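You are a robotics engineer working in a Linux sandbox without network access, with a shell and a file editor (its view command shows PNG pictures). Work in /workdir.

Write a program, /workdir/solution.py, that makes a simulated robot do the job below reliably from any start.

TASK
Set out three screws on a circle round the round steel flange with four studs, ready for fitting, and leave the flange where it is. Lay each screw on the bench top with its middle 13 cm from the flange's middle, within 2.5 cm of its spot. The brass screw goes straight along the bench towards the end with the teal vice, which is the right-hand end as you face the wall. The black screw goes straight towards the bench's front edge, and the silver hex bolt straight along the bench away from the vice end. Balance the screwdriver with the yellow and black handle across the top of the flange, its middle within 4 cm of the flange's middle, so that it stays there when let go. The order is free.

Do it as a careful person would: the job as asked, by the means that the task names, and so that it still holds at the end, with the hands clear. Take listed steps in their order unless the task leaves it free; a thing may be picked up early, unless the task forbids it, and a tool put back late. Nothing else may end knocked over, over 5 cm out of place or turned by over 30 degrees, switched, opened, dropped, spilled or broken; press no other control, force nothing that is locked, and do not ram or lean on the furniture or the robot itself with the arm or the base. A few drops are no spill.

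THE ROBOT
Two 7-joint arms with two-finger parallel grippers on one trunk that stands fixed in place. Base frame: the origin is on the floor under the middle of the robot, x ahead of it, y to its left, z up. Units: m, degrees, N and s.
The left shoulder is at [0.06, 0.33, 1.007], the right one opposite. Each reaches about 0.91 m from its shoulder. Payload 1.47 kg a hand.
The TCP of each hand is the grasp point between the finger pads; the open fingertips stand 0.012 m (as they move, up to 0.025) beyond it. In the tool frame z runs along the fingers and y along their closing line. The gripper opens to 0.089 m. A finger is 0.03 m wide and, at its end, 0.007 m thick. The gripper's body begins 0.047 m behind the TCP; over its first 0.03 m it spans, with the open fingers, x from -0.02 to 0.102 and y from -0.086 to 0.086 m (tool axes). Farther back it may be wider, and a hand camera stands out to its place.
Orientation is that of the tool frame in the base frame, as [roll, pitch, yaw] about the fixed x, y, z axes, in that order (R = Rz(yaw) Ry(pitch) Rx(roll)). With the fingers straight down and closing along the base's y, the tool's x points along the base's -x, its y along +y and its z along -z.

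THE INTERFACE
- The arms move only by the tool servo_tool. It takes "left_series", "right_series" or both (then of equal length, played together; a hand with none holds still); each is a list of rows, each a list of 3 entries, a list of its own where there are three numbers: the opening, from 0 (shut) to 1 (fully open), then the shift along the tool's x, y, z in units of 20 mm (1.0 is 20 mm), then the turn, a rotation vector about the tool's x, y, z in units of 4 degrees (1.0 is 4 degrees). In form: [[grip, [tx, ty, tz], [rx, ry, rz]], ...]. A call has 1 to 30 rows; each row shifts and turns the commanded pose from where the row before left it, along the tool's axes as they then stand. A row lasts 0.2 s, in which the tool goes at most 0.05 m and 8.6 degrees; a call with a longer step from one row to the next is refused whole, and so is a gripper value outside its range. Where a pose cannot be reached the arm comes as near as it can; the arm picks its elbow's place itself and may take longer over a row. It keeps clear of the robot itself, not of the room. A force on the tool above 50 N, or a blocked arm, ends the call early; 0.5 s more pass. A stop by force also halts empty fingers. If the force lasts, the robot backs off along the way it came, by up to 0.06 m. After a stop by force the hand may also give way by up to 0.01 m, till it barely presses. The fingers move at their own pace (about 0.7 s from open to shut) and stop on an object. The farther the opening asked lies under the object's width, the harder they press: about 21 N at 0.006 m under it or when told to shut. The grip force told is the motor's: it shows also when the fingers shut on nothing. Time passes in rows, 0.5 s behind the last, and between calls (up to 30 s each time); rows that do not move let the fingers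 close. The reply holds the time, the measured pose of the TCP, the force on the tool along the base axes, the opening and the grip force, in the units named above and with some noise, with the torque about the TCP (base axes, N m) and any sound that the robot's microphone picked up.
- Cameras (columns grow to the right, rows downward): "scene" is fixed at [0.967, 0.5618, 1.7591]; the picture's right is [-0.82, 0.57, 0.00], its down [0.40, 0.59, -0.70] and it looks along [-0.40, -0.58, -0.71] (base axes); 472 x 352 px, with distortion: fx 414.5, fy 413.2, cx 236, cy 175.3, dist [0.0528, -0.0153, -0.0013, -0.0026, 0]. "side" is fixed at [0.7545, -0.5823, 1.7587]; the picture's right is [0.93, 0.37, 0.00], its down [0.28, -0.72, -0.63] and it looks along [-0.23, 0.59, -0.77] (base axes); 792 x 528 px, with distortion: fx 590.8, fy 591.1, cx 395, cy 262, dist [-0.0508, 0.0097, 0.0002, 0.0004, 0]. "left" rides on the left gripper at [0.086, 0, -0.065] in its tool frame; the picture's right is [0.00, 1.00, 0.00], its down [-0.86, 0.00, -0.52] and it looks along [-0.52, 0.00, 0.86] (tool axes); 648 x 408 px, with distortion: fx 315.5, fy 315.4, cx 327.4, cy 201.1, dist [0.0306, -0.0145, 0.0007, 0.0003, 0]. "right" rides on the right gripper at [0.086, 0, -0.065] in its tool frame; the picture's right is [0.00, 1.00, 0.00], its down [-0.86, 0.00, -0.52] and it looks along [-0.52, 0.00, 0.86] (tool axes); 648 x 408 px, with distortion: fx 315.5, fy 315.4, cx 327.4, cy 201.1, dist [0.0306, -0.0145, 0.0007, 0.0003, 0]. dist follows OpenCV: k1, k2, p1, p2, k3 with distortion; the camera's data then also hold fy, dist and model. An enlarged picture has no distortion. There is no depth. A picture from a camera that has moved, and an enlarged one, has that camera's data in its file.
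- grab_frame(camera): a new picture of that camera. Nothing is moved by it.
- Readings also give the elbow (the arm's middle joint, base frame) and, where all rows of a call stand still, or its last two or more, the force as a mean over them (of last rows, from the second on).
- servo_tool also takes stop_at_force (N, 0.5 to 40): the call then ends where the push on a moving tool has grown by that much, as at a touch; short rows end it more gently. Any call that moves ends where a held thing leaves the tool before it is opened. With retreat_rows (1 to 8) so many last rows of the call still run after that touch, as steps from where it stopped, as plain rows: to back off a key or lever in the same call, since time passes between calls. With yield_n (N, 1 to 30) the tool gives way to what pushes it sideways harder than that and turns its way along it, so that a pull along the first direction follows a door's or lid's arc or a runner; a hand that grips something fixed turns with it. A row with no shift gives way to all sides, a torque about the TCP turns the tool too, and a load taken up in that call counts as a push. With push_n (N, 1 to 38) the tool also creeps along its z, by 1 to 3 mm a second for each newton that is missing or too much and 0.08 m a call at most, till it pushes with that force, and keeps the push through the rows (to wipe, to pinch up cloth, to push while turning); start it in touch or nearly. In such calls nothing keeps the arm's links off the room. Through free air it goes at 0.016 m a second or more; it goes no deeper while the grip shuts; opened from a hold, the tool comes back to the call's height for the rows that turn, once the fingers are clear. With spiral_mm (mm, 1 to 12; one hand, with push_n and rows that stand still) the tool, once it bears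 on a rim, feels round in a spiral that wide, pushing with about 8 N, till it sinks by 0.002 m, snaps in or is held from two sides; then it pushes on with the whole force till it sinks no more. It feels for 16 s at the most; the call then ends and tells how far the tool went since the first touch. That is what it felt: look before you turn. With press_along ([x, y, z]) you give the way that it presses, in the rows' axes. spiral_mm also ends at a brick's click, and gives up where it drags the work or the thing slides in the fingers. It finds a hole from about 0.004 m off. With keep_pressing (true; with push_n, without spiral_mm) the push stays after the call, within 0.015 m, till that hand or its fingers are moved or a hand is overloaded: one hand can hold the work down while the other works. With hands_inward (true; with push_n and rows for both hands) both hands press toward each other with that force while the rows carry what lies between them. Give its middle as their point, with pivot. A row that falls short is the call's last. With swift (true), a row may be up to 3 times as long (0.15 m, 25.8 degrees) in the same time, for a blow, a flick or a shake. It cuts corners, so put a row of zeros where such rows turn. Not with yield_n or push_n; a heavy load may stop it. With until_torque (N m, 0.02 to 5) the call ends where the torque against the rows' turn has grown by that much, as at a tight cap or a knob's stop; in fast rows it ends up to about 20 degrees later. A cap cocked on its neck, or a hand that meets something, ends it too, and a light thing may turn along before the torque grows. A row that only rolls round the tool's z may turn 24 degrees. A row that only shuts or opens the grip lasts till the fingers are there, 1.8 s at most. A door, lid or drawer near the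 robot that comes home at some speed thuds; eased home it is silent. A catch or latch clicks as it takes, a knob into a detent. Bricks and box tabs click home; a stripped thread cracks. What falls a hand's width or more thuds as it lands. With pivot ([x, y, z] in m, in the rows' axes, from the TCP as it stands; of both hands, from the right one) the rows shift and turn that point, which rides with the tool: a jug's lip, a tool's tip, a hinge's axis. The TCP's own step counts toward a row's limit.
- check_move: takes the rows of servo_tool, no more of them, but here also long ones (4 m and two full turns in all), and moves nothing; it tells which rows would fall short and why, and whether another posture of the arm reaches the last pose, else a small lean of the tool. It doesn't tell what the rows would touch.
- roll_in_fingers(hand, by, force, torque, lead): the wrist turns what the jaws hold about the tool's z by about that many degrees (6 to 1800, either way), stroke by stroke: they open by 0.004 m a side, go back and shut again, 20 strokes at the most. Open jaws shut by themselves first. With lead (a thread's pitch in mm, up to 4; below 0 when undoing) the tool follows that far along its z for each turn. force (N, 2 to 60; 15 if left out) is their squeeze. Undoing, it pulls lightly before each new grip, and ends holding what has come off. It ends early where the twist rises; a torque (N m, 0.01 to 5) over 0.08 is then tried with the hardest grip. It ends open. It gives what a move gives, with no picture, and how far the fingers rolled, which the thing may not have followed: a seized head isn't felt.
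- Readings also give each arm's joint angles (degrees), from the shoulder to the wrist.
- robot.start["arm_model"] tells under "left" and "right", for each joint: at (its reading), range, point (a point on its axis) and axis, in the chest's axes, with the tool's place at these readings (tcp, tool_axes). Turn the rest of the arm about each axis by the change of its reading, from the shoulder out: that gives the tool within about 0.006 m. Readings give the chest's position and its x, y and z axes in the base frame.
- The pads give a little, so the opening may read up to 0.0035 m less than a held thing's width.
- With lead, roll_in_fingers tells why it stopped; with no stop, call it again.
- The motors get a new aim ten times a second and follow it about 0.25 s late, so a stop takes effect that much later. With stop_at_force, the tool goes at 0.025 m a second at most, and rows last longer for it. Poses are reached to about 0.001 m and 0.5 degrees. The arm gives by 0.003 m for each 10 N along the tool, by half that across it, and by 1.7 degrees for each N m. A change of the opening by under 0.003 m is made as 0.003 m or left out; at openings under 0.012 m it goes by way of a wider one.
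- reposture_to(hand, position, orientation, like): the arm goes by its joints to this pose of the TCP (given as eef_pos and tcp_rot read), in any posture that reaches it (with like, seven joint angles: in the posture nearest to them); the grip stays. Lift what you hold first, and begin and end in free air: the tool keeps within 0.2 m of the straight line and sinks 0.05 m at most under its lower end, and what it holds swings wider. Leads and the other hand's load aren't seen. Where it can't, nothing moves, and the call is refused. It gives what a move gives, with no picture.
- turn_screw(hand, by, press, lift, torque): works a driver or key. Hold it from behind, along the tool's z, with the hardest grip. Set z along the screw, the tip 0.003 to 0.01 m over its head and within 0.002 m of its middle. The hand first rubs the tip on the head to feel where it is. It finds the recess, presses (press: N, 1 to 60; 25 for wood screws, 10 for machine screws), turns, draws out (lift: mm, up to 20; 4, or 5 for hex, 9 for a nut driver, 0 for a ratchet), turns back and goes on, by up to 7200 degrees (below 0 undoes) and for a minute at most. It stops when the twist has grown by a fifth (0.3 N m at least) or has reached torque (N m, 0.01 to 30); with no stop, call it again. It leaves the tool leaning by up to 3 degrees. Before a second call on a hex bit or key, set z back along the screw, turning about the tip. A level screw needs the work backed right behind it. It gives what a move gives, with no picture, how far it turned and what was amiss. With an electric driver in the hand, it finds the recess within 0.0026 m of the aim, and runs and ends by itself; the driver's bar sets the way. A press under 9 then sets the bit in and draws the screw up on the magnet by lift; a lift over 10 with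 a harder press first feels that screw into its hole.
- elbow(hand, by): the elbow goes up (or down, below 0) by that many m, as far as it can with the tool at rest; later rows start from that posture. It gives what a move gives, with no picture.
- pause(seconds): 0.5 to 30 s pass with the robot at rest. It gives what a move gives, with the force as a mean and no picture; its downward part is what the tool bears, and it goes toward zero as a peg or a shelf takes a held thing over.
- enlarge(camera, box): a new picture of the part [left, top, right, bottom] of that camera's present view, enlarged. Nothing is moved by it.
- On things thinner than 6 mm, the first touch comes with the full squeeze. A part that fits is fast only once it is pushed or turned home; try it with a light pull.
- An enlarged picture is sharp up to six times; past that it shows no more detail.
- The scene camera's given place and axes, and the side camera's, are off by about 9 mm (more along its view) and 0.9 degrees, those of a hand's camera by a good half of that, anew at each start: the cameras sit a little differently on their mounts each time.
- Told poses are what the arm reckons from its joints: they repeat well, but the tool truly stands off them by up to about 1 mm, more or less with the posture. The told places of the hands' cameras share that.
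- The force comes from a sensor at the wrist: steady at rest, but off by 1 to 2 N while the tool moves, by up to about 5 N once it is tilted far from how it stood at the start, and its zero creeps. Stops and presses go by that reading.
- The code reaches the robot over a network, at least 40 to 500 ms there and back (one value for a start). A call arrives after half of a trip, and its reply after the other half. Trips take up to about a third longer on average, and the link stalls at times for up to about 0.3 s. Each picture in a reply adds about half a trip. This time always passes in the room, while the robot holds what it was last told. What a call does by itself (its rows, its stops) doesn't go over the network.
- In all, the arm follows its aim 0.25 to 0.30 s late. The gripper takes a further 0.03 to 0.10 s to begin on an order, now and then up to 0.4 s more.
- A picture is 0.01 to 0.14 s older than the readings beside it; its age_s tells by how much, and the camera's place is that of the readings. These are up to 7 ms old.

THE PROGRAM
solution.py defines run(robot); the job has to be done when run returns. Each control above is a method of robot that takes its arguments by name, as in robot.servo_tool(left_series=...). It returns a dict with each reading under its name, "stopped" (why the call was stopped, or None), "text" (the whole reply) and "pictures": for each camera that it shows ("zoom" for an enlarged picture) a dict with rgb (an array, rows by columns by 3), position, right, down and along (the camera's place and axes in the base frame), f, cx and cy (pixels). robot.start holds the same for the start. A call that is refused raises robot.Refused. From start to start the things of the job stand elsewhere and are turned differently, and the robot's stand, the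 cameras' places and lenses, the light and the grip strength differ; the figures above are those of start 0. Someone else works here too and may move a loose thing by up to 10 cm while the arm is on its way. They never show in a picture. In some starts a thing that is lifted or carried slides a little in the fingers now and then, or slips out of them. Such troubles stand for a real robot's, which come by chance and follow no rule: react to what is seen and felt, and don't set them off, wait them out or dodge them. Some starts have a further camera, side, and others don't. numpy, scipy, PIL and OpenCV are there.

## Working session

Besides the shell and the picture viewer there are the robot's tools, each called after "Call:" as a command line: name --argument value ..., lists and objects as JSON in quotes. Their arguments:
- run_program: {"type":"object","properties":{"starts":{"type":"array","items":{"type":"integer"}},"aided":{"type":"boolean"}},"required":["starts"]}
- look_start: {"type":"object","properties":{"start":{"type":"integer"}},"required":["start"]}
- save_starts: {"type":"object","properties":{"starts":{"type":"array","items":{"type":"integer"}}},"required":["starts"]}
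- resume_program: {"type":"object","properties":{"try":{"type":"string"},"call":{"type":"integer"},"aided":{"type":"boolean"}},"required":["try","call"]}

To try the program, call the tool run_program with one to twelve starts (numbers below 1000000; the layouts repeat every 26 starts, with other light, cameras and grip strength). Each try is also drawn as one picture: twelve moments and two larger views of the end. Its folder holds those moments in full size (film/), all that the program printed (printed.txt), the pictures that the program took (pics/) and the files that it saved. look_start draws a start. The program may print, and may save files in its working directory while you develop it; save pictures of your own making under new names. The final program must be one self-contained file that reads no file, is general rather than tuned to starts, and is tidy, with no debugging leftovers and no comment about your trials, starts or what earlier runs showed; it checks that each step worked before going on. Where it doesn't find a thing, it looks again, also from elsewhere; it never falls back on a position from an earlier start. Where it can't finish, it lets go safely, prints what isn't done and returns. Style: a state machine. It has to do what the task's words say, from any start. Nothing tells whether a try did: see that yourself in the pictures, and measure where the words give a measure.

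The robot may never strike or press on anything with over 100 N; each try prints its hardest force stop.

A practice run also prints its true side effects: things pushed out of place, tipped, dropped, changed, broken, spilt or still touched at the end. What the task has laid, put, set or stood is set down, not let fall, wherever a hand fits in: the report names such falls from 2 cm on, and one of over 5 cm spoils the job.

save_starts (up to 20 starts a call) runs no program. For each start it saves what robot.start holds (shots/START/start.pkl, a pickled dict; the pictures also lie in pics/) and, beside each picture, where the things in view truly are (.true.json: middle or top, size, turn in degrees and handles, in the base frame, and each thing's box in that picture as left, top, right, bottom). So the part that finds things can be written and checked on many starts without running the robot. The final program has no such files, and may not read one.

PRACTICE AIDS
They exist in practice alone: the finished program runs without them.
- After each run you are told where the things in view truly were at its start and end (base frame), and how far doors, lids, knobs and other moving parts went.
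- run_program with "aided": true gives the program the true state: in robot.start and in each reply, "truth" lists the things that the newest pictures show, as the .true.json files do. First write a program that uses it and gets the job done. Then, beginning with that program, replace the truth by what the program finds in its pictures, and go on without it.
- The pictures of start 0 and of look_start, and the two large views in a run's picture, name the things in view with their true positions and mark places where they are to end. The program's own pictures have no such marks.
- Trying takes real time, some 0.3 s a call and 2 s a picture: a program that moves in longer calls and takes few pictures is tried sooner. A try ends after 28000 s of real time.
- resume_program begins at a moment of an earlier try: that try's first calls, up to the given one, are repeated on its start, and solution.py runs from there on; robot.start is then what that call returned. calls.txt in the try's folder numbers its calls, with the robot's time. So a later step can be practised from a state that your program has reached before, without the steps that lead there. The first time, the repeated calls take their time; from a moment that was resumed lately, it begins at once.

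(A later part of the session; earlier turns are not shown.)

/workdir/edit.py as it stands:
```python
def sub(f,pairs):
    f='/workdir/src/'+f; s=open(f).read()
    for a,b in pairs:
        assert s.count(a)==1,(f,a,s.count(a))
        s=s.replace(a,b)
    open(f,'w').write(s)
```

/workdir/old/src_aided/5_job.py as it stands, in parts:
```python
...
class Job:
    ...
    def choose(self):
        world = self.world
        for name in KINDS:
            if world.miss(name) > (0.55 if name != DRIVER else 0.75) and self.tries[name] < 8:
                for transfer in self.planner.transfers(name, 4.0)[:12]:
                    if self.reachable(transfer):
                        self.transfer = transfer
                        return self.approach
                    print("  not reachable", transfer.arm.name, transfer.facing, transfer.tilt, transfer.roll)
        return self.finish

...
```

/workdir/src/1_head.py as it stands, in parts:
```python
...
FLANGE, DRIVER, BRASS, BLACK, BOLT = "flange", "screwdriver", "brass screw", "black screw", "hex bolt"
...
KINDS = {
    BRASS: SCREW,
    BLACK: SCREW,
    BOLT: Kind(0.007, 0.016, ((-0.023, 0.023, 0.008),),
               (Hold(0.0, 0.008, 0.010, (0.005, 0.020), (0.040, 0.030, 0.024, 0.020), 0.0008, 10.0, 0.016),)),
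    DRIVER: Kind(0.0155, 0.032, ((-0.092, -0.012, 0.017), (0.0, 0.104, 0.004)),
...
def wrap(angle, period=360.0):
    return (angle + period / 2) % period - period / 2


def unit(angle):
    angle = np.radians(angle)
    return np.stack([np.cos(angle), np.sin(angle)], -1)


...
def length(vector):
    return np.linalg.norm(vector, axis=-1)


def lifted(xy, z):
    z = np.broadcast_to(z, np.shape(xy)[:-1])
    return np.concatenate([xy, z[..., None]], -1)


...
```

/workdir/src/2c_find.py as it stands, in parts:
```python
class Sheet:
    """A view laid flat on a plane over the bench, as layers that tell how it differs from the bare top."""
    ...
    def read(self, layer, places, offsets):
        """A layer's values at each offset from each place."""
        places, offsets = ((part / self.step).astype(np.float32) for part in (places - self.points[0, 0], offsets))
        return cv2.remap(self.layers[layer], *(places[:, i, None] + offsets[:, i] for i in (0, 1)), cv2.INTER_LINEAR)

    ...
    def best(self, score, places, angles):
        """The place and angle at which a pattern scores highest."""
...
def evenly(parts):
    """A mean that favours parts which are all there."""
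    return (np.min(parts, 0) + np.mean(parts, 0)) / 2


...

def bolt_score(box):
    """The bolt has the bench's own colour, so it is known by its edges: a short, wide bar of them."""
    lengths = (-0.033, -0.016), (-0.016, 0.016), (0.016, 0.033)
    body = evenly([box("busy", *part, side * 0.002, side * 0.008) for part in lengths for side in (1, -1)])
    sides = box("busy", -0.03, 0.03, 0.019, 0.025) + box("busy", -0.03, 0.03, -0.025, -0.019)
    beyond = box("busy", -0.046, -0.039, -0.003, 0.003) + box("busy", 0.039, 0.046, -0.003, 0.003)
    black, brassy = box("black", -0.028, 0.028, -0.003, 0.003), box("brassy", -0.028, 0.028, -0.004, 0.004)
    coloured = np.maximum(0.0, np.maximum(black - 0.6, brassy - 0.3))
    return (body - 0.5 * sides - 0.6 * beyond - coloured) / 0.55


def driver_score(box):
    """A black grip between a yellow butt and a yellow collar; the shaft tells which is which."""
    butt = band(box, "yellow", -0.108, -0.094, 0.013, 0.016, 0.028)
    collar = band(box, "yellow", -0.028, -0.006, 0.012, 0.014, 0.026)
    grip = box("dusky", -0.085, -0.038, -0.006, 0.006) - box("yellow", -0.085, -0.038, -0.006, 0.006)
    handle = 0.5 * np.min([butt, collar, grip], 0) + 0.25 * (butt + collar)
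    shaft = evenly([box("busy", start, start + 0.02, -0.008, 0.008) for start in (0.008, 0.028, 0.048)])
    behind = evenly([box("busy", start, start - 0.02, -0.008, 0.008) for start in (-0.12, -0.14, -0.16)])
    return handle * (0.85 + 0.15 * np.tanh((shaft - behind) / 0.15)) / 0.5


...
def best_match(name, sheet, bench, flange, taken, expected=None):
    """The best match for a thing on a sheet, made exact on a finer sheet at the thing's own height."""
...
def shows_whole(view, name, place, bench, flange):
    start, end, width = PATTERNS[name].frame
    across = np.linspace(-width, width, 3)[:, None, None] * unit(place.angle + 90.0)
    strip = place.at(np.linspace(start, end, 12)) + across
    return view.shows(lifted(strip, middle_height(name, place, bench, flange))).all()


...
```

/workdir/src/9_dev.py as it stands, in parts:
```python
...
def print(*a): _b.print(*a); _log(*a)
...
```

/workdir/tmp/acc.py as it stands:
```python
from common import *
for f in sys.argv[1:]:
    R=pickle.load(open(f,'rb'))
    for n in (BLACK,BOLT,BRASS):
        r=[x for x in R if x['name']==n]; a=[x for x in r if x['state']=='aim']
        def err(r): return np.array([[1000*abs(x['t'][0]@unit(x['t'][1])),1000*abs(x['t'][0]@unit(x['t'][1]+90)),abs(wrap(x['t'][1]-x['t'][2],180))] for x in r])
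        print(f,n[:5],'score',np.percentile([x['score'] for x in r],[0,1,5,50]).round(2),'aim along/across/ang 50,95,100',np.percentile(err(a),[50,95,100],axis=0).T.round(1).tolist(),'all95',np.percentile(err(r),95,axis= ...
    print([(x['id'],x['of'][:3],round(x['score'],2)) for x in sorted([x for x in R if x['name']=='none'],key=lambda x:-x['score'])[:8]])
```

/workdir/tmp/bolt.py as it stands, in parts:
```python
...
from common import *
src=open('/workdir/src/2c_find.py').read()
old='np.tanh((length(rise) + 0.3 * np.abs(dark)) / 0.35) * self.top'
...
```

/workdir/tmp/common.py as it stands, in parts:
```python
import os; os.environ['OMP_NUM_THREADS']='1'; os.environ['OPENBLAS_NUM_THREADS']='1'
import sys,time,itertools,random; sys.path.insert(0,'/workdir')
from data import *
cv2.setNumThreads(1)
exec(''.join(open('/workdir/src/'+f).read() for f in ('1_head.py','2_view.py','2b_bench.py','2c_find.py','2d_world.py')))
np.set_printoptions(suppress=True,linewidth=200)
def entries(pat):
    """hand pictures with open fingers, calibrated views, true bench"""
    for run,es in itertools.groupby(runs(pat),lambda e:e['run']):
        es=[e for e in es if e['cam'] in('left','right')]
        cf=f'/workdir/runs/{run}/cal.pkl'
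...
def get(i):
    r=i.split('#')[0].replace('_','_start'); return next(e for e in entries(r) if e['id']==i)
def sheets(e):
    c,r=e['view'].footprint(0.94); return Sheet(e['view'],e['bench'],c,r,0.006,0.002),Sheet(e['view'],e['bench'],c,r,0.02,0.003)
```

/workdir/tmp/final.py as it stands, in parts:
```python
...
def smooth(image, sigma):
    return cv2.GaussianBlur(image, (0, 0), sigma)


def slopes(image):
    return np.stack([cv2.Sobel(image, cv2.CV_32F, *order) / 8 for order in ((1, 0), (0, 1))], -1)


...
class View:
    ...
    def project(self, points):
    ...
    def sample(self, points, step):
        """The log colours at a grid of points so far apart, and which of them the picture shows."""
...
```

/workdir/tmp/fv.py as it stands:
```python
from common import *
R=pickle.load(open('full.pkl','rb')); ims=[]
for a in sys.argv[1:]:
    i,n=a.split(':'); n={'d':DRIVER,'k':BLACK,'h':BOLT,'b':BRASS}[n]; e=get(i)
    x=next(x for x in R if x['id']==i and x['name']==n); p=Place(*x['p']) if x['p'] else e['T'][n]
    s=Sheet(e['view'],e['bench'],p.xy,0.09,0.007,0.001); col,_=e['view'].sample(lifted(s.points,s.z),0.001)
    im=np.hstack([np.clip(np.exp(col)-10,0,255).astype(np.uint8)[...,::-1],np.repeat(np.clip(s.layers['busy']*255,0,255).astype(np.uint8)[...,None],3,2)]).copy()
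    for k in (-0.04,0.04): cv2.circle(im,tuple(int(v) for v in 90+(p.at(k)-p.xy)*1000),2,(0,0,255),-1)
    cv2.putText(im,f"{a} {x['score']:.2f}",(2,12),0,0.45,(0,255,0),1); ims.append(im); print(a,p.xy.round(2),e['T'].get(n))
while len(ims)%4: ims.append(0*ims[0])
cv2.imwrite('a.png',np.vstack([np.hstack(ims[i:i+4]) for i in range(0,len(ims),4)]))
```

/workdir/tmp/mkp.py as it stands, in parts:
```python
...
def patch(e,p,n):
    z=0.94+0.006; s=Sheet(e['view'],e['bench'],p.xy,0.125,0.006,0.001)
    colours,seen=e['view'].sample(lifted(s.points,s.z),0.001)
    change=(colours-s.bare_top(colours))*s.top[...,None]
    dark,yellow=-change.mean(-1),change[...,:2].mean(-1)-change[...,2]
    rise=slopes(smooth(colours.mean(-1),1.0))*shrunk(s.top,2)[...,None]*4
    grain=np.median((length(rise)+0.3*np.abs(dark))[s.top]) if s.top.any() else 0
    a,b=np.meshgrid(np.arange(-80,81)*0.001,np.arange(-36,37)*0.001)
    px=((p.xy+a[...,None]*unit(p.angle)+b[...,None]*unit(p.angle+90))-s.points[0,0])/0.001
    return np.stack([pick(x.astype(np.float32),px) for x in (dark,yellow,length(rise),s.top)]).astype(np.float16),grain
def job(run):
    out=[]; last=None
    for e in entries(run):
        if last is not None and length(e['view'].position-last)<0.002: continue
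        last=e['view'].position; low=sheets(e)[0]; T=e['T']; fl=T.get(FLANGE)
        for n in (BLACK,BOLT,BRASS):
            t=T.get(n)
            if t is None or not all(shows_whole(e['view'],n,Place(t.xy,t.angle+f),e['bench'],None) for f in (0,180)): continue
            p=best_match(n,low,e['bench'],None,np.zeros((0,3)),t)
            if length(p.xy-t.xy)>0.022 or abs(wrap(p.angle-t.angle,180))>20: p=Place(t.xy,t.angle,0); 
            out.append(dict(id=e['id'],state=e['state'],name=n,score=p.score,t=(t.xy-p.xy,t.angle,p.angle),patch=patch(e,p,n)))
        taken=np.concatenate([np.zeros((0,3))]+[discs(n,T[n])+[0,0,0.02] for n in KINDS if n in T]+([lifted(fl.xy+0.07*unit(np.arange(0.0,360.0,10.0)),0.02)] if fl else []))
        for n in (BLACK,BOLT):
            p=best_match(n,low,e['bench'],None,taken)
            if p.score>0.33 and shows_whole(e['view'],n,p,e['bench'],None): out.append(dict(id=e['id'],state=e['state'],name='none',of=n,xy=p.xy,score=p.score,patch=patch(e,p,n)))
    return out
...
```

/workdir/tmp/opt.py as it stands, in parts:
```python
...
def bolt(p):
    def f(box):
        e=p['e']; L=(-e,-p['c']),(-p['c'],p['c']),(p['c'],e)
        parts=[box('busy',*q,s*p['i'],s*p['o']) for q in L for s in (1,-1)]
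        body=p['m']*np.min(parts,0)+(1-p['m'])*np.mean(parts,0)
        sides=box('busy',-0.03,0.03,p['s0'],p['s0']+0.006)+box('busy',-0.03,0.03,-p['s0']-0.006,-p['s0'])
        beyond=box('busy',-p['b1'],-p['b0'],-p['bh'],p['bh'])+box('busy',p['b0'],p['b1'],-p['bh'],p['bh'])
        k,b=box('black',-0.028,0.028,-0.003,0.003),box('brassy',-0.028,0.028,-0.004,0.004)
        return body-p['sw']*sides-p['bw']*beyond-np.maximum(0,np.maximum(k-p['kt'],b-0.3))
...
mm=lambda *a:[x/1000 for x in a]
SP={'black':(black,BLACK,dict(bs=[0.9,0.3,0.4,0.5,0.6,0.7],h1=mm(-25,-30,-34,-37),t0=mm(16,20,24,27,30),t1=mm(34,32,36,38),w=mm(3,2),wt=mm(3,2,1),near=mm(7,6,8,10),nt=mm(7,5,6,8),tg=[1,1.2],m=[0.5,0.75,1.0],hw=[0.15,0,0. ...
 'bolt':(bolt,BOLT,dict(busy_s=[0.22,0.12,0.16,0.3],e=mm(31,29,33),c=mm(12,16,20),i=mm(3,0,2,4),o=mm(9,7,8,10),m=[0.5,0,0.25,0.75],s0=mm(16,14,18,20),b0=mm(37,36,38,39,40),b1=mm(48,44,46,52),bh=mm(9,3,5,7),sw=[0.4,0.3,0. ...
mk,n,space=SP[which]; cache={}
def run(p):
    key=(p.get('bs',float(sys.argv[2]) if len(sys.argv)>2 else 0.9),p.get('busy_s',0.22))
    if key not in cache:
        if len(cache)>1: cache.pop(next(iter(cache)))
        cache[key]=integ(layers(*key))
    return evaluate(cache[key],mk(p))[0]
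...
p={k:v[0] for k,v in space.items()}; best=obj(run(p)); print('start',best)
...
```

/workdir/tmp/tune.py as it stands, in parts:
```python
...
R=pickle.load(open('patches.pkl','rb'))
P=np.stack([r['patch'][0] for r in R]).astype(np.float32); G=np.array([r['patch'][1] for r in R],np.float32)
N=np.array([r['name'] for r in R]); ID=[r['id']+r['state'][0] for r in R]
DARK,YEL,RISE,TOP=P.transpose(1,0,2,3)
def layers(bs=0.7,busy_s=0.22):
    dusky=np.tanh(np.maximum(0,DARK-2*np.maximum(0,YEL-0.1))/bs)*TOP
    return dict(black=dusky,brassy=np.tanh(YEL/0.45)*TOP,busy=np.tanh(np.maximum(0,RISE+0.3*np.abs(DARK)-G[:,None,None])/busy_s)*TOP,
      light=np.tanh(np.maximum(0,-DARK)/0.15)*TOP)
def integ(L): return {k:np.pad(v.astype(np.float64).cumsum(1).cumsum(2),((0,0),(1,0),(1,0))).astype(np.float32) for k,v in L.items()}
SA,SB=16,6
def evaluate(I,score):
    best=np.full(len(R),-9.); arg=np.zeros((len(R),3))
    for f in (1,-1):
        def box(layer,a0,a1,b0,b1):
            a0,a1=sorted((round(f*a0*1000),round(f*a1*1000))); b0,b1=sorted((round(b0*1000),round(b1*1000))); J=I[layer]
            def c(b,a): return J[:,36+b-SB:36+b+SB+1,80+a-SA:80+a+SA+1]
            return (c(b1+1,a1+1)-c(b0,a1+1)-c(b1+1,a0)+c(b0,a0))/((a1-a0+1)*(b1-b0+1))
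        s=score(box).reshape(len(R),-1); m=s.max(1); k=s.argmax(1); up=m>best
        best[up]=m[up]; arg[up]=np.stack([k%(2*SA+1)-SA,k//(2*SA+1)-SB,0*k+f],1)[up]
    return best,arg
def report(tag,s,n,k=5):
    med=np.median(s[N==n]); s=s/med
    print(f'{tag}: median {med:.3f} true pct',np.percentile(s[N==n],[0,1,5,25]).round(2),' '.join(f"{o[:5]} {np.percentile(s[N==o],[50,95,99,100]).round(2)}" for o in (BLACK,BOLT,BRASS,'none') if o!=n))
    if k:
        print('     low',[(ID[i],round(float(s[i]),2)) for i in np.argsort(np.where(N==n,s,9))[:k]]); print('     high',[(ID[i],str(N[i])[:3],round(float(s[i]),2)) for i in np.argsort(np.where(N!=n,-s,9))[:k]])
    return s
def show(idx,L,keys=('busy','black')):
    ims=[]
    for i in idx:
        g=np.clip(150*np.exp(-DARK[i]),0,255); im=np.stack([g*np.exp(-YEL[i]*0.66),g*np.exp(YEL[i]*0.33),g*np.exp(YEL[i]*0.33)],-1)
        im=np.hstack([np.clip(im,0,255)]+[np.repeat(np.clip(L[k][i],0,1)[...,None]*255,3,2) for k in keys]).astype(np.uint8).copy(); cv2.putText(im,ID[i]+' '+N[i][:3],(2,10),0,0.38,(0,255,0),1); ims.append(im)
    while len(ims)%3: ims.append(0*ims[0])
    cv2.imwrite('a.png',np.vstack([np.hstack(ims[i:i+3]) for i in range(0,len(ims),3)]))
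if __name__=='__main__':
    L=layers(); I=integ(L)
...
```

View /workdir/tmp/a.png

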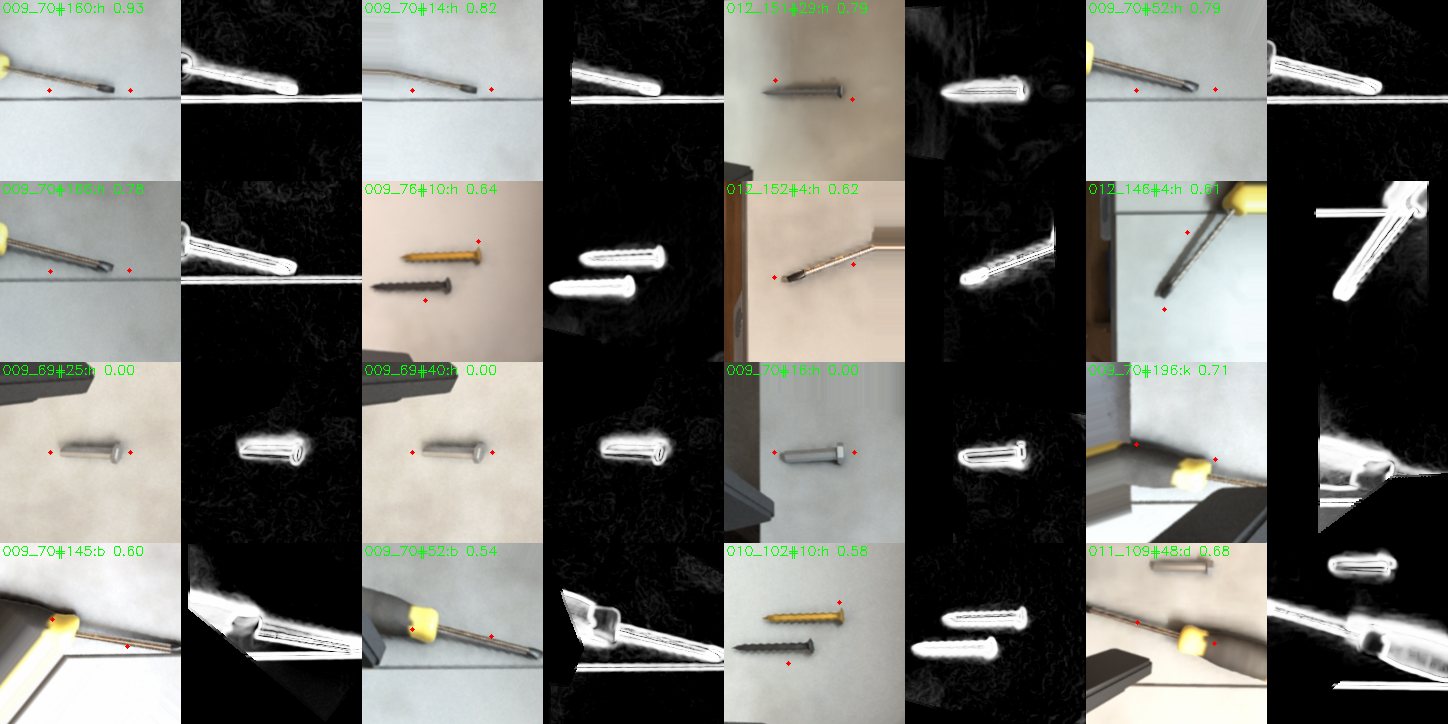

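```bash
cd /workdir/tmp; python - <<'E'
s=open('mkp.py').read()
s=s.replace("for n in KINDS if n in T]+","for n in KINDS if n in T and (n!=DRIVER or shows_whole(e['view'],n,T[n],e['bench'],fl))]+")
s=s.replace("for n in (BLACK,BOLT):\n            p=best_match(n,low,e['bench'],None,taken)","for n in (BLACK,BOLT,BRASS):\n            p=best_match(n,low,e['bench'],None,taken)")
s=s.replace("np.arange(-80,81)*0.001,np.arange(-36,37)*0.001","np.arange(-80,81)*0.001,np.arange(-50,51)*0.001").replace("p.score>0.33","p.score>0.4")
open('mkp.py','w').write(s)
s=open('tune.py').read()
s=s.replace("""P=np.stack([r['patch'][0] for r in R]).astype(np.float32); G=np.array([r['patch'][1] for r in R],np.float32)
""","""import os
if os.environ.get('ROT'):
    R0=sorted([r for r in R if r['name']==BOLT],key=lambda r:r['score']); R1=[r for r in R if r['name']==BLACK]; R1.sort(key=lambda r:r['score'])
    R=R0[:60]+R0[60::6]+R1[:60]+R1[60::12]+[r for r in R if r['name']==BRASS][::25]+[r for r in R if r['name']=='none']
    ANG=(-18,-12,-6,0,6,12,18)
else: ANG=(0,)
def rot(p,a):
    M=cv2.getRotationMatrix2D((80,50),a,1); return np.stack([cv2.warpAffine(x.astype(np.float32),M,(161,101))[14:87] for x in p])
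P=np.stack([rot(r['patch'][0],a) for r in R for a in ANG]); G=np.repeat(np.array([r['patch'][1] for r in R],np.float32),len(ANG))
""")
s=s.replace("best=np.full(len(R),-9.); arg=np.zeros((len(R),3))","best=np.full(len(P),-9.); arg=np.zeros((len(P),3))").replace("score(box).reshape(len(R),-1)","score(box).reshape(len(P),-1)").replace("    return best,arg","    return best.reshape(len(R),-1).max(1),arg")
s=s.replace("    for i in idx:\n        g=","    for j in idx:\n        i=j*len(ANG)+len(ANG)//2\n        g=").replace("ID[i]+' '+N[i][:3]","ID[j]+' '+N[j][:3]").replace("SA,SB=16,6","SA,SB=14,6")
open('tune.py','w').write(s)
s=open('opt.py').read()
s=s.replace("beyond=box('busy',-p['b1'],-p['b0'],-p['bh'],p['bh'])+box('busy',p['b0'],p['b1'],-p['bh'],p['bh'])",
 "ends=[np.max([box('busy',s*p['b0'],s*p['b1'],c-p['bh'],c+p['bh']) for c in (-p['bc'],0,p['bc'])],0) for s in (1,-1)]; beyond=ends[0]+ends[1] if p['sum'] else 1.6*np.maximum(*ends)")
a=s.index(" 'bolt':(bolt"); b=s.index("mk,n,space")
s=s[:a]+""" 'bolt':(bolt,BOLT,dict(sum=[1,0],bc=mm(7,5,9,11),e=mm(33,31,29),c=mm(16,12,20),i=mm(2,0,3,4),o=mm(8,7,9,10),m=[0.5,0,0.25,0.75],s0=mm(19,16,18,22),b0=mm(39,37,38,40,41),b1=mm(46,44,48,52),bh=mm(3,2,4,5),sw=[0.5,0.3,0.4,0.7],bw=[0.5,0.3,0.4,0.6,0.7,0.85],kt=[0.6,0.4,0.5,1.0]))}
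"""+s[b:]
s=s.replace("else 0.9","else 0.7")
open('opt.py','w').write(s)
E
python mkp.py '007_* 008_* 009_* 010_* 011_* 012_* 013_*' patches.pkl; time ROT=1 python opt.py bolt
python - <<'E'
from common import *
for i in ('009_69#25','009_70#16'):
    e=get(i); low,high=sheets(e); p=best_match(BOLT,low,e['bench'],None,np.zeros((0,3))); print(p,shows_whole(e['view'],BOLT,p,e['bench'],None),e['T'][BOLT], e['view'].project(lifted(p.xy,0.947)))
E
```

```text
Counter({'black screw': 541, 'brass screw': 531, 'hex bolt': 444, 'none': 176})
start -0.2212683453043922
   bc 0.011 -0.214
   e 0.031 -0.207
   i 0.0 -0.186
   s0 0.022 -0.162
   bh 0.002 -0.154
   bw 0.6 -0.063
   bw 0.7 -0.051
   kt 0.5 -0.041
   e 0.029 -0.031
   c 0.012 0.003
   m 0.75 0.073
{'sum': 1, 'bc': 0.011, 'e': 0.029, 'c': 0.012, 'i': 0.0, 'o': 0.008, 'm': 0.75, 's0': 0.022, 'b0': 0.039, 'b1': 0.046, 'bh': 0.002, 'sw': 0.5, 'bw': 0.7, 'kt': 0.5}
bolt: median 0.562 true pct [0.7  0.73 0.76 0.91] black [-0.    0.24  0.33  0.39] brass [-0.05  0.16  0.23  0.24] none [-0.42  0.44  0.49  0.51]
     low [('009_67#89s', 0.7), ('009_67#72s', 0.73), ('008_63#17s', 0.74), ('010_102#4s', 0.75), ('010_77#2s', 0.76)]
     high [('007_14#82s', 'non', 0.51), ('008_63#100s', 'non', 0.51), ('012_149#16s', 'non', 0.48), ('007_14#84s', 'non', 0.46), ('008_57#4s', 'non', 0.45)]
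Place(xy=array([0.52889407, 0.13425628]), angle=np.float64(5.0), score=1.2605018615722656) False Place(xy=array([0.527, 0.139]), angle=180.0, score=0.0) [116.61654552 239.74798052]
Place(xy=array([0.52772559, 0.15682027]), angle=np.float64(-3.0), score=1.3285738229751587) False Place(xy=array([0.53 , 0.153]), angle=180.0, score=0.0) [563.31106207 217.16853424]
real	0m23.574s
user	0m20.251s
sys	0m3.294s
```

```bash
cd /workdir; python - <<'E'
from edit import sub
s=open('src/2c_find.py').read(); a=s.index("def bolt_score"); b=s.index("def driver_score")
s=s[:a]+'''def bolt_score(box):
    """The bolt has the bench's own colour, so it is known by its edges: a short, wide bar of them."""
    lengths = (-0.03, -0.012), (-0.012, 0.012), (0.012, 0.03)
    parts = [box("busy", *part, 0.0, side * 0.008) for part in lengths for side in (1, -1)]
    body = (np.min(parts, 0) + evenly(parts)) / 2
    sides = box("busy", -0.03, 0.03, 0.02, 0.026) + box("busy", -0.03, 0.03, -0.026, -0.02)
    beyond = sum(np.max([box("busy", end * 0.039, end * 0.046, y - 0.002, y + 0.002) for y in (-0.01, 0.0, 0.01)], 0)
                 for end in (1, -1))
    black, brassy = box("black", -0.028, 0.028, -0.003, 0.003), box("brassy", -0.028, 0.028, -0.004, 0.004)
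    coloured = np.maximum(0.0, np.maximum(black - 0.55, brassy - 0.3))
    return (body - 0.5 * sides - 0.7 * beyond - coloured) / 0.5


'''+s[b:]
open('src/2c_find.py','w').write(s)
E
cd tmp; cp patches.pkl patches2.pkl; ROT=1 python - <<'E'
from tune import *
report('bolt',evaluate(integ(layers()),bolt_score)[0],BOLT)
E
python mkp.py '007_* 008_* 009_* 010_* 011_* 012_* 013_*' patches.pkl; python acc.py patches.pkl
```

```text
bolt: median 1.127 true pct [0.54 0.55 0.74 0.89] black [0.03 0.25 0.28 0.33] brass [-0.07  0.18  0.23  0.24] none [-0.43  0.43  0.5   0.56]
     low [('009_67#89s', 0.54), ('009_67#59s', 0.55), ('009_67#72s', 0.55), ('008_63#17s', 0.71), ('010_77#46a', 0.71)]
     high [('008_63#100s', 'non', 0.56), ('007_14#82s', 'non', 0.51), ('011_115#74s', 'non', 0.49), ('012_149#16s', 'non', 0.49), ('008_63#86s', 'non', 0.49)]
Counter({'black screw': 541, 'brass screw': 531, 'hex bolt': 444, 'none': 134})
patches.pkl black score [0.67 0.75 0.9  1.08] aim along/across/ang 50,95,100 [[1.2, 2.6, 3.2], [1.1, 3.6, 6.1], [0.0, 2.0, 4.0]] all95 [4.3 4.8 2.5]
patches.pkl hex b score [0.62 0.82 0.95 1.3 ] aim along/across/ang 50,95,100 [[1.4, 3.6, 4.0], [3.3, 6.5, 7.8], [2.0, 6.8, 13.5]] all95 [5.5 8.6 9.5]
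patches.pkl brass score [0.74 0.9  1.01 1.25] aim along/across/ang 50,95,100 [[1.7, 3.6, 4.0], [0.7, 2.2, 3.4], [0.0, 1.0, 2.0]] all95 [4.2 3.7 3. ]
[('010_77#8', 'bra', 0.83), ('011_115#74', 'bla', 0.82), ('011_115#88', 'bla', 0.79), ('008_55#18', 'bla', 0.76), ('008_60#61', 'bra', 0.75), ('008_64#2', 'bla', 0.74), ('010_97#4', 'bla', 0.73), ('008_63#19', 'bra', 0.73)]
```

```bash
cd /workdir/tmp; cat > opt2.py <<'E'
import os; os.environ['ROT']='1'
from tune import *
import tune
from scipy.special import logsumexp
I=integ(layers())
ALL=pickle.load(open('patches.pkl','rb'))
A=[r for r in ALL if r['name']==BOLT and r['state']=='aim'][:60]; AA=np.arange(-16,17,2)
PA=np.stack([rot(r['patch'][0],a) for r in A for a in AA]); GA=np.repeat(np.array([r['patch'][1] for r in A],np.float32),len(AA))
sv=(tune.DARK,tune.YEL,tune.RISE,tune.TOP,tune.G); tune.DARK,tune.YEL,tune.RISE,tune.TOP=PA.transpose(1,0,2,3); tune.G=GA; IA=integ(layers()); tune.DARK,tune.YEL,tune.RISE,tune.TOP,tune.G=sv
del PA,ALL
def ev(I,score,sa,sb):
    def box(layer,a0,a1,b0,b1):
        a0,a1=sorted((round(a0*1000),round(a1*1000))); b0,b1=sorted((round(b0*1000),round(b1*1000))); J=I[layer]
        def c(b,a): return J[:,36+b-sb:36+b+sb+1,80+a-sa:80+a+sa+1]
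        return (c(b1+1,a1+1)-c(b0,a1+1)-c(b1+1,a0)+c(b0,a0))/((a1-a0+1)*(b1-b0+1))
    return score(box)
def accuracy(score):
    s=ev(IA,score,6,7).reshape(len(A),len(AA),15,13); out=[]
    for r,x in zip(A,s):
        k,b,a=np.unravel_index(x.argmax(),x.shape); ang=r['t'][2]+AA[k]
        d=r['t'][0]*1000-(a-6)*unit(ang)-(b-7)*unit(ang+90)
        out.append([abs(d@unit(r['t'][1])),abs(d@unit(r['t'][1]+90)),abs(wrap(ang-r['t'][1],180))])
    return np.array(out)
def bolt(p):
    def f(box):
        e=p['e']; L=(-e,-p['c']),(-p['c'],p['c']),(p['c'],e)
        parts=[box('busy',*q,s*p['i'],s*p['o']) for q in L for s in (1,-1)]
        body=p['m']*np.min(parts,0)+(1-p['m'])*np.mean(parts,0)+p['pw']*box('busy',-0.033,0.033,-p['ph'],p['ph'])
        sides=box('busy',-0.03,0.03,p['s0'],p['s0']+0.006)+box('busy',-0.03,0.03,-p['s0']-0.006,-p['s0'])
        beyond=sum(np.max([box('busy',s*p['b0'],s*p['b1'],c-p['bh'],c+p['bh']) for c in (-p['bc'],0,p['bc'])],0) for s in (1,-1))
        k,b=box('black',-0.028,0.028,-0.003,0.003),box('brassy',-0.028,0.028,-0.004,0.004)
        return body-p['sw']*sides-p['bw']*beyond-np.maximum(0,np.maximum(k-p['kt'],b-0.3))
    return f
mm=lambda *a:[x/1000 for x in a]
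space=dict(pw=[0,0.2,0.4,0.7],ph=mm(12,10,14),bc=mm(10,6,8,12),e=mm(30,32,28),c=mm(12,16,8),i=mm(0,1,2,3),o=mm(8,7,9,10),m=[0.75,0.5,1.0],s0=mm(20,16,18,22),b0=mm(39,37,38,40,41),b1=mm(46,44,48,52),bh=mm(2,3,4),sw=[0.5,0.3,0.7,0.9],bw=[0.7,0.5,0.6,0.85,1.0,1.2],kt=[0.55,0.45,0.65])
def run(f): return ev(I,f,14,6).reshape(len(R),-1).max(1)
def obj(f):
    s=run(f); s=s/np.median(s[N==BOLT]); T=0.04; a=np.sqrt((accuracy(f)**2).mean(0))
    return -T*logsumexp(-s[N==BOLT]/T)-T*logsumexp(s[N!=BOLT]/T)-0.04*a[1]-0.04*a[2]
def rep(tag,f): report(tag,run(f),BOLT); print('     acc',np.percentile(accuracy(f),[50,95,100],axis=0).T.round(1).tolist())
if __name__=='__main__':
    old={}; exec(open('2c_before_len.py').read(),{**globals(),**old},old); 
    rep('old',lambda box: old['bolt_score'].__class__(old['bolt_score'].__code__,{**globals(),**old})(box)); rep('now',bolt_score)
    p={k:v[0] for k,v in space.items()}; best=obj(bolt(p)); print('start',best)
    for it in range(4):
        ch=0
        for k,vs in space.items():
            for v in vs:
                if v!=p[k]:
                    q={**p,k:v}; o=obj(bolt(q))
                    if o>best+0.004: best,p,ch=o,q,1; print('  ',k,v,round(o,3),end='',flush=True)
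        if not ch: break
    print('\n',p); rep('best',bolt(p))
E
python - <<'E'
import pickle
a=pickle.load(open('patches.pkl','rb')); b=pickle.load(open('patches2.pkl','rb'))
pickle.dump(a+[r for r in b if r['name']=='none' and r['of']=='hex bolt'],open('patches.pkl','wb'))
E
time python opt2.py
```

```text
old: median 0.977 true pct [0.56 0.65 0.72 0.89] black [0.41 0.54 0.6  0.6 ] brass [0.28 0.4  0.43 0.44] none [0.21 0.68 0.74 0.76]
     low [('010_102#4s', 0.56), ('009_76#2s', 0.65), ('010_77#10s', 0.66), ('013_222#98s', 0.67), ('011_105#2s', 0.67)]
     high [('008_61#67s', 'non', 0.76), ('011_116#69s', 'non', 0.75), ('008_61#67s', 'non', 0.74), ('011_116#57s', 'non', 0.72), ('008_57#4s', 'non', 0.72)]
     acc [[1.1, 2.7, 3.6], [1.2, 3.4, 7.4], [2.0, 4.5, 7.5]]
now: median 1.106 true pct [0.59 0.72 0.77 0.91] black [0.03 0.25 0.29 0.33] brass [-0.07  0.19  0.23  0.24] none [-0.29  0.49  0.57  0.57]
     low [('009_67#72s', 0.59), ('010_77#46a', 0.72), ('009_67#89s', 0.72), ('008_63#17s', 0.73), ('010_77#2s', 0.74)]
     high [('012_130#62a', 'non', 0.57), ('008_57#4s', 'non', 0.57), ('008_63#100s', 'non', 0.57), ('007_14#82s', 'non', 0.52), ('008_63#86s', 'non', 0.52)]
     acc [[1.3, 2.8, 4.5], [3.2, 6.4, 7.7], [2.0, 8.1, 15.5]]
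start -0.38388007653576345
   bc 0.008 -0.354   e 0.032 -0.342   o 0.009 -0.328   s0 0.022 -0.306   b0 0.04 -0.301   b0 0.041 -0.297   b1 0.048 -0.282   bh 0.003 -0.271   bh 0.004 -0.257   b1 0.046 -0.247   sw 0.7 -0.24   kt 0.45 -0.223   i 0.002 -0.193
 {'pw': 0, 'ph': 0.012, 'bc': 0.008, 'e': 0.032, 'c': 0.012, 'i': 0.002, 'o': 0.009, 'm': 0.75, 's0': 0.022, 'b0': 0.041, 'b1': 0.046, 'bh': 0.004, 'sw': 0.7, 'bw': 0.7, 'kt': 0.45}
best: median 0.533 true pct [0.53 0.56 0.66 0.86] black [-0.03  0.17  0.26  0.34] brass [-0.06  0.11  0.15  0.17] none [-0.48  0.3   0.37  0.41]
     low [('009_75#60s', 0.53), ('009_67#72s', 0.56), ('010_102#4s', 0.57), ('009_76#2s', 0.6), ('009_67#89s', 0.61)]
     high [('007_14#84s', 'non', 0.41), ('008_62#19s', 'non', 0.39), ('007_14#82s', 'non', 0.37), ('007_14#80s', 'non', 0.36), ('007_14#80s', 'non', 0.35)]
     acc [[1.2, 3.7, 4.1], [1.2, 3.9, 6.5], [2.0, 7.5, 9.0]]
real	0m21.878s
user	0m18.714s
sys	0m3.159s
```

```bash
cd /workdir; python - <<'E'
s=open('src/2c_find.py').read(); a=s.index("def bolt_score"); b=s.index("def driver_score")
s=s[:a]+'''def bolt_score(box):
    """The bolt has the bench's own colour, so it is known by its edges: a short, wide bar of them."""
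    lengths = (-0.032, -0.012), (-0.012, 0.012), (0.012, 0.032)
    parts = [box("busy", *part, side * 0.002, side * 0.009) for part in lengths for side in (1, -1)]
    body = (np.min(parts, 0) + evenly(parts)) / 2
    sides = box("busy", -0.03, 0.03, 0.021, 0.027) + box("busy", -0.03, 0.03, -0.027, -0.021)
    beyond = sum(np.max([box("busy", end * 0.041, end * 0.046, y, y + 0.008) for y in (-0.012, -0.004, 0.004)], 0)
                 for end in (1, -1))
    black, brassy = box("black", -0.028, 0.028, -0.003, 0.003), box("brassy", -0.028, 0.028, -0.004, 0.004)
    coloured = np.maximum(0.0, np.maximum(black - 0.45, brassy - 0.3))
    return (body - 0.6 * sides - 0.7 * beyond - coloured) / 0.47


'''+s[b:]
open('src/2c_find.py','w').write(s)
E
cd tmp; python full.py '007_* 008_* 009_* 010_* 011_* 012_* 013_*'; python - <<'E'
import pickle,numpy as np
R=pickle.load(open('full.pkl','rb'))
r=[x['aerr'] for x in R if x['name']=='hex bolt' and x['ok'] and x['state']=='aim' and x['h']<0.24]; print(np.percentile(r,[50,95,100]))
E
```

```text
== flange: visible 465 pct [0.57 0.62 0.7  0.77 0.9 ] err [ 2.   4.2 14.6] aim err [0. 0. 0.]
   low : 013_196#96s=0.55 012_150#79s=0.56 009_73#75s=0.56 009_73#73s=0.57 008_56#74s=0.57 011_110#97s=0.57 011_110#95s=0.58 011_119#74s=0.58 008_56#76s=0.58 009_68#91s=0.59
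   false(0): 
== brass screw: visible 514 pct [0.9  1.01 1.15 1.25 1.44] err [2.5 5.4 8.1] aim err [2.1 3.8 4.1]
   low : 013_163#2s=0.83 013_196#14s=0.85 009_67#6s=0.86 010_85#2s=0.87 008_59#2s=0.90 013_196#17a=0.90 013_163#19a=0.93 008_57#41s=0.94 008_57#56s=0.95 010_85#19a=0.95
   false(7): 008_62#21s=0.64 009_70#145s=0.60 009_70#52s=0.54 007_14#82s=0.48 008_57#60a=0.47 011_116#10s=0.44 009_73#45a=0.43
== black screw: visible 514 pct [0.79 0.9  1.03 1.08 1.26] err [ 2.4  5.8 10.7] aim err [1.8 3.9 6.1]
   low : 012_151#39a=0.70 012_151#34a=0.73 012_151#29a=0.74 013_151#29a=0.74 007_0#6s=0.78 013_151#6s=0.79 012_151#6s=0.79 007_0#21s=0.82 011_119#74s=0.83 012_130#79s=0.83
   false(23): 009_70#196s=0.71 011_110#65a=0.58 009_68#4s=0.58 009_75#4s=0.57 008_58#77a=0.56 011_110#4s=0.52 008_58#16s=0.51 012_146#2s=0.51 008_61#65s=0.50 008_61#59s=0.48
== hex bolt: visible 408 pct [0.   0.81 1.07 1.23 1.66] err [ 4.1  8.9 13.9] aim err [2.4 5.9 7.2]
   low : 008_60#6s=0.00 008_64#6s=0.00 009_67#59s=0.00 009_67#72s=0.00 009_67#89s=0.00 009_69#40s=0.00 009_70#16s=0.00 009_73#4s=0.00 010_102#4s=0.00 011_119#59s=0.00
   false(10): 008_64#6s=1.08 011_119#74s=0.91 011_119#59s=0.91 009_73#4s=0.89 009_67#59s=0.69 010_102#4s=0.67 009_67#72s=0.66 009_67#89s=0.65 007_14#84s=0.56 007_14#82s=0.52
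== screwdriver: visible 348 pct [0.8  1.04 1.28 1.4  1.56] err [ 2.8  6.  12.5] aim err [2.7 5.3 7.7]
   low : 011_109#48a=0.68 007_0#18s=0.78 011_106#105s=0.79 009_68#60a=0.79 007_0#89s=0.81 011_119#4s=0.85 007_0#4s=0.86 011_105#61a=0.87 011_109#66s=0.88 011_106#107s=0.88
   false(4): 011_105#4s=1.08 009_71#117s=0.50 009_71#89s=0.49 009_71#99s=0.43
hints true [0.2  0.3  0.41 0.5  0.69] false [('011_109#6', np.float64(0.43)), ('012_153#2', np.float64(0.43)), ('010_87#6', np.float64(0.42)), ('011_105#6', np.float64(0.4)), ('008_61#6', np.float64(0.39)), ('009_65#6', np.float64(0.37))]
[1.   6.75 8.5 ]
```

```bash
cd /workdir/tmp; python fv.py 008_64#6:h 011_119#74:h 009_73#4:h 009_67#59:h 010_102#4:h 009_67#89:h 008_60#6:h 008_62#21:b
```

```text
008_64#6:h [0.52 0.07] Place(xy=array([0.523, 0.084]), angle=180.0, score=0.0)
011_119#74:h [0.75 0.39] Place(xy=array([0.745, 0.394]), angle=-170.0, score=0.0)
009_73#4:h [0.53 0.17] Place(xy=array([0.535, 0.162]), angle=180.0, score=0.0)
009_67#59:h [0.75 0.39] Place(xy=array([0.748, 0.393]), angle=-171.0, score=0.0)
010_102#4:h [0.49 0.16] Place(xy=array([0.486, 0.151]), angle=-180.0, score=0.0)
009_67#89:h [0.75 0.39] Place(xy=array([0.748, 0.393]), angle=-171.0, score=0.0)
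008_60#6:h [0.57 0.1 ] Place(xy=array([0.574, 0.102]), angle=180.0, score=0.0)
008_62#21:b [0.74 0.28] Place(xy=array([ 0.517, -0.368]), angle=180.0, score=0.0)
```

View /workdir/tmp/a.png

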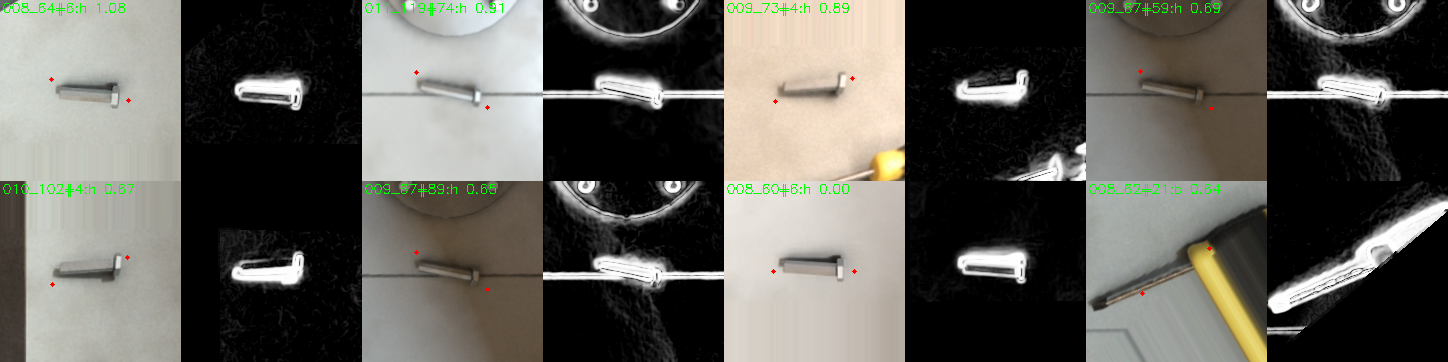

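```bash
cd /workdir/tmp; python - <<'E'
from common import *
import copy
R=pickle.load(open('patches.pkl','rb'))
R=[r for r in R if not r['id'].startswith('syn')]
# real seam profiles
prof=[]
for i in ('011_119#74','009_67#59','009_67#89','011_119#59'):
    e=get(i); s=Sheet(e['view'],e['bench'],np.array([0.83,0.392]),0.09,0.006,0.001); c,_=e['view'].sample(lifted(s.points,s.z),0.001)
    g=c.mean(-1)[:,80:100].mean(1); k=60+np.argmin(g[60:120]); p=np.median(g[k-15:k+16])-g[k-15:k+16]; p=np.maximum(p,0)*np.hanning(31)**0.3; prof.append(p); print(p[10:21].round(2))
B=[r for r in R if r['name']==BOLT and r['state']!='survey' and not r['id'].startswith(('011_119','009_67'))][::9]
out=[]
for j,r in enumerate(B):
    P=r['patch'][0].astype(np.float32); a,b=np.meshgrid(np.arange(-80,81)*1.,np.arange(-50,51)*1.)
    d=r['t'][0]*1000; ca,cb=d@unit(r['t'][2]),d@unit(r['t'][2]+90); ang=wrap(r['t'][1]-r['t'][2],180)
    u=(a-ca)*unit(ang)[0]+(b-cb)*unit(ang)[1]; v=-(a-ca)*unit(ang)[1]+(b-cb)*unit(ang)[0]
    off=(0,3,-6,9,-2,14)[j%6]; seam=np.interp(v-off,np.arange(-15,16),prof[j%4])*~((abs(u)<31)&(abs(v)<5))
    P[0]+=seam*P[3]; P[2]=np.maximum(P[2],length(slopes(smooth(seam.astype(np.float32),1.0)))*4*P[3])
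    out.append({**r,'id':f'syn{off}_'+r['id'],'state':'search','score':0,'patch':(P.astype(np.float16),r['patch'][1])})
pickle.dump(R+out,open('patches.pkl','wb')); print(len(out))
s=open('tune.py').read().replace("R=R0[:60]+R0[60::6]","R=R0[:100]+R0[100::5]"); open('tune.py','w').write(s)
s=open('opt2.py').read()
s=s.replace("beyond=sum(np.max([box('busy',s*p['b0'],s*p['b1'],c-p['bh'],c+p['bh']) for c in (-p['bc'],0,p['bc'])],0) for s in (1,-1))",
"E=[[box('busy',s*p['b0'],s*p['b1'],c-p['bh'],c+p['bh']) for c in (-p['bc'],0,p['bc'])] for s in (1,-1)]; E=[p['mx']*np.max(x,0)+(1-p['mx'])*np.mean(x,0) for x in E]; beyond=np.maximum(*E)+p['mn']*np.minimum(*E)")
s=s.replace("space=dict(pw=[0,0.2,0.4,0.7],ph=mm(12,10,14),bc=mm(10,6,8,12),e=mm(30,32,28),c=mm(12,16,8),i=mm(0,1,2,3),o=mm(8,7,9,10),m=[0.75,0.5,1.0],s0=mm(20,16,18,22),b0=mm(39,37,38,40,41),b1=mm(46,44,48,52),bh=mm(2,3,4),sw=[0.5,0.3,0.7,0.9],bw=[0.7,0.5,0.6,0.85,1.0,1.2],kt=[0.55,0.45,0.65])",
"space=dict(mx=[0,0.5,1],mn=[0,0.5,1,-0.3],pw=[0,0.2],ph=mm(12),bc=mm(8,6,10),e=mm(32,30,28),c=mm(12,16,8),i=mm(2,0,1,3,4),o=mm(9,7,8,10),m=[0.75,0.5,1.0],s0=mm(21,16,18),b0=mm(39,37,38,40,41),b1=mm(46,44,48,52),bh=mm(4,2,3),sw=[0.6,0.3,0.45,0.8],bw=[0.7,0.3,0.4,0.5,0.6,0.85,1.0,1.2],kt=[0.45,0.35,0.55,0.65])")
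open('opt2.py','w').write(s)
E
time python opt2.py
```

```text
[0.   0.   0.03 0.17 0.4  0.51 0.36 0.14 0.02 0.   0.  ]
[0.   0.   0.01 0.16 0.38 0.43 0.28 0.08 0.01 0.   0.  ]
[0.   0.   0.01 0.19 0.45 0.47 0.29 0.08 0.02 0.01 0.  ]
[0.   0.   0.06 0.24 0.46 0.49 0.29 0.09 0.01 0.   0.  ]
38
old: median 0.956 true pct [0.41 0.45 0.58 0.84] black [0.42 0.56 0.61 0.62] brass [0.29 0.41 0.44 0.45] none [0.21 0.69 0.75 0.78]
     low [('syn-2_009_76#78s', 0.41), ('syn3_007_14#63s', 0.44), ('syn3_012_150#79s', 0.45), ('syn-2_009_66#76s', 0.48), ('syn0_013_222#10s', 0.51)]
     high [('008_61#67s', 'non', 0.78), ('011_116#69s', 'non', 0.76), ('008_61#67s', 'non', 0.75), ('011_116#57s', 'non', 0.74), ('008_57#4s', 'non', 0.73)]
     acc [[1.1, 2.7, 3.6], [1.2, 3.4, 7.4], [2.0, 4.5, 7.5]]
now: median 1.083 true pct [-0.24  0.02  0.19  0.72] black [-0.03  0.18  0.27  0.35] brass [-0.06  0.11  0.16  0.17] none [-0.5   0.34  0.43  0.48]
     low [('syn3_012_150#79s', -0.24), ('syn3_013_248#31s', 0.02), ('syn-2_009_66#76s', 0.02), ('syn0_010_85#78s', 0.07), ('syn-2_012_137#76s', 0.12)]
     high [('007_14#84s', 'non', 0.48), ('008_62#19s', 'non', 0.43), ('007_14#82s', 'non', 0.43), ('007_14#80s', 'non', 0.4), ('012_130#62a', 'non', 0.39)]
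     acc [[1.2, 3.8, 4.1], [1.2, 3.9, 6.5], [2.0, 7.5, 9.0]]
start -0.6353870571953861
   mx 0.5 -0.626   pw 0.2 -0.62   bc 0.006 -0.611   i 0.001 -0.602   m 0.5 -0.585   b1 0.044 -0.579   bh 0.003 -0.569   mx 0 -0.554   bc 0.008 -0.504   bc 0.01 -0.495   c 0.016 -0.466   o 0.01 -0.439   s0 0.018 -0.432   b0 0.037 -0.427   bh 0.004 -0.42   sw 0.3 -0.411   sw 0.45 -0.402   bw 0.85 -0.378   kt 0.35 -0.363
 {'mx': 0, 'mn': 0, 'pw': 0.2, 'ph': 0.012, 'bc': 0.01, 'e': 0.032, 'c': 0.016, 'i': 0.001, 'o': 0.01, 'm': 0.5, 's0': 0.018, 'b0': 0.037, 'b1': 0.044, 'bh': 0.004, 'sw': 0.45, 'bw': 0.85, 'kt': 0.35}
best: median 0.648 true pct [0.53 0.55 0.65 0.88] black [0.31 0.46 0.48 0.62] brass [0.41 0.56 0.58 0.59] none [0.23 0.53 0.61 0.65]
     low [('syn3_008_62#93s', 0.53), ('syn3_007_14#63s', 0.54), ('syn3_012_150#79s', 0.55), ('syn0_013_222#10s', 0.57), ('syn-2_009_66#76s', 0.6)]
     high [('007_14#80s', 'non', 0.65), ('007_14#82s', 'non', 0.63), ('008_57#56s', 'bla', 0.62), ('007_14#84s', 'non', 0.61), ('007_14#80s', 'non', 0.6)]
     acc [[0.8, 2.7, 3.7], [0.8, 2.3, 6.5], [1.0, 3.5, 5.0]]
real	0m27.398s
user	0m22.240s
sys	0m4.644s
```

```bash
cd /workdir/tmp; python - <<'E'
s=open('opt2.py').read()
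s=s.replace("; beyond=np.maximum(*E)+p['mn']*np.minimum(*E)","; far=np.minimum(p['cap'],np.minimum(*[box('busy',s*p['f0'],s*(p['f0']+0.006),-p['fh'],p['fh']) for s in (1,-1)])); beyond=np.maximum(*E)+p['mn']*np.minimum(*E)-p['rf']*far")
a=s.index("space=dict("); b=s.index("def run(f)")
s=s[:a]+"space=dict(rf=[1,0,0.5,0.75,1.25,1.5],cap=[0.35,0.25,0.45,1],f0=mm(55,50,58),fh=mm(14,10,18),mx=[0,0.5,1],mn=[0.5,0,1],pw=[0,0.2],ph=mm(12),bc=mm(8,6,10),e=mm(32,30,28),c=mm(16,12,8),i=mm(1,0,2,3,4),o=mm(10,7,8,9),m=[0.5,0.75,1.0],s0=mm(19,17,21),b0=mm(39,37,38,40,41),b1=mm(45,43,48),bh=mm(4,2,3),sw=[0.5,0.3,0.7],bw=[0.85,0.5,0.6,0.7,1.0,1.2,1.4],kt=[0.4,0.3,0.5,0.6])\n"+s[b:]
s=s.replace("-0.04*a[1]-0.04*a[2]","-0.03*a[1]-0.03*a[2]")
open('opt3.py','w').write(s)
E
time python opt3.py | tail -7
```

```text
start -0.4074885055828332
   rf 1.25 -0.383   pw 0.2 -0.367   c 0.012 -0.354   i 0.0 -0.338   sw 0.7 -0.33   bw 1.0 -0.324   f0 0.05 -0.316   bc 0.01 -0.292   e 0.03 -0.287   b0 0.04 -0.279   bw 1.2 -0.236   bw 1.4 -0.223   cap 0.25 -0.217   s0 0.017 -0.183   bh 0.003 -0.178
 {'rf': 1.25, 'cap': 0.25, 'f0': 0.05, 'fh': 0.014, 'mx': 0, 'mn': 0.5, 'pw': 0.2, 'ph': 0.012, 'bc': 0.01, 'e': 0.03, 'c': 0.012, 'i': 0.0, 'o': 0.01, 'm': 0.5, 's0': 0.017, 'b0': 0.04, 'b1': 0.045, 'bh': 0.003, 'sw': 0.7, 'bw': 1.4, 'kt': 0.4}
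best: median 0.649 true pct [0.58 0.6  0.68 0.85] black [0.15 0.36 0.45 0.45] brass [0.17 0.4  0.42 0.43] none [0.06 0.37 0.48 0.5 ]
     low [('010_102#4s', 0.58), ('syn0_009_70#115s', 0.59), ('009_71#87s', 0.6), ('syn14_010_77#46s', 0.64), ('009_75#60s', 0.64)]
     high [('010_92#97s', 'non', 0.5), ('007_14#84s', 'non', 0.49), ('007_14#80s', 'non', 0.48), ('007_14#82s', 'non', 0.48), ('012_130#62a', 'non', 0.47)]
     acc [[1.4, 3.6, 4.7], [1.3, 3.3, 6.5], [2.0, 5.0, 9.5]]
real	0m37.747s
user	0m32.382s
sys	0m5.023s
```

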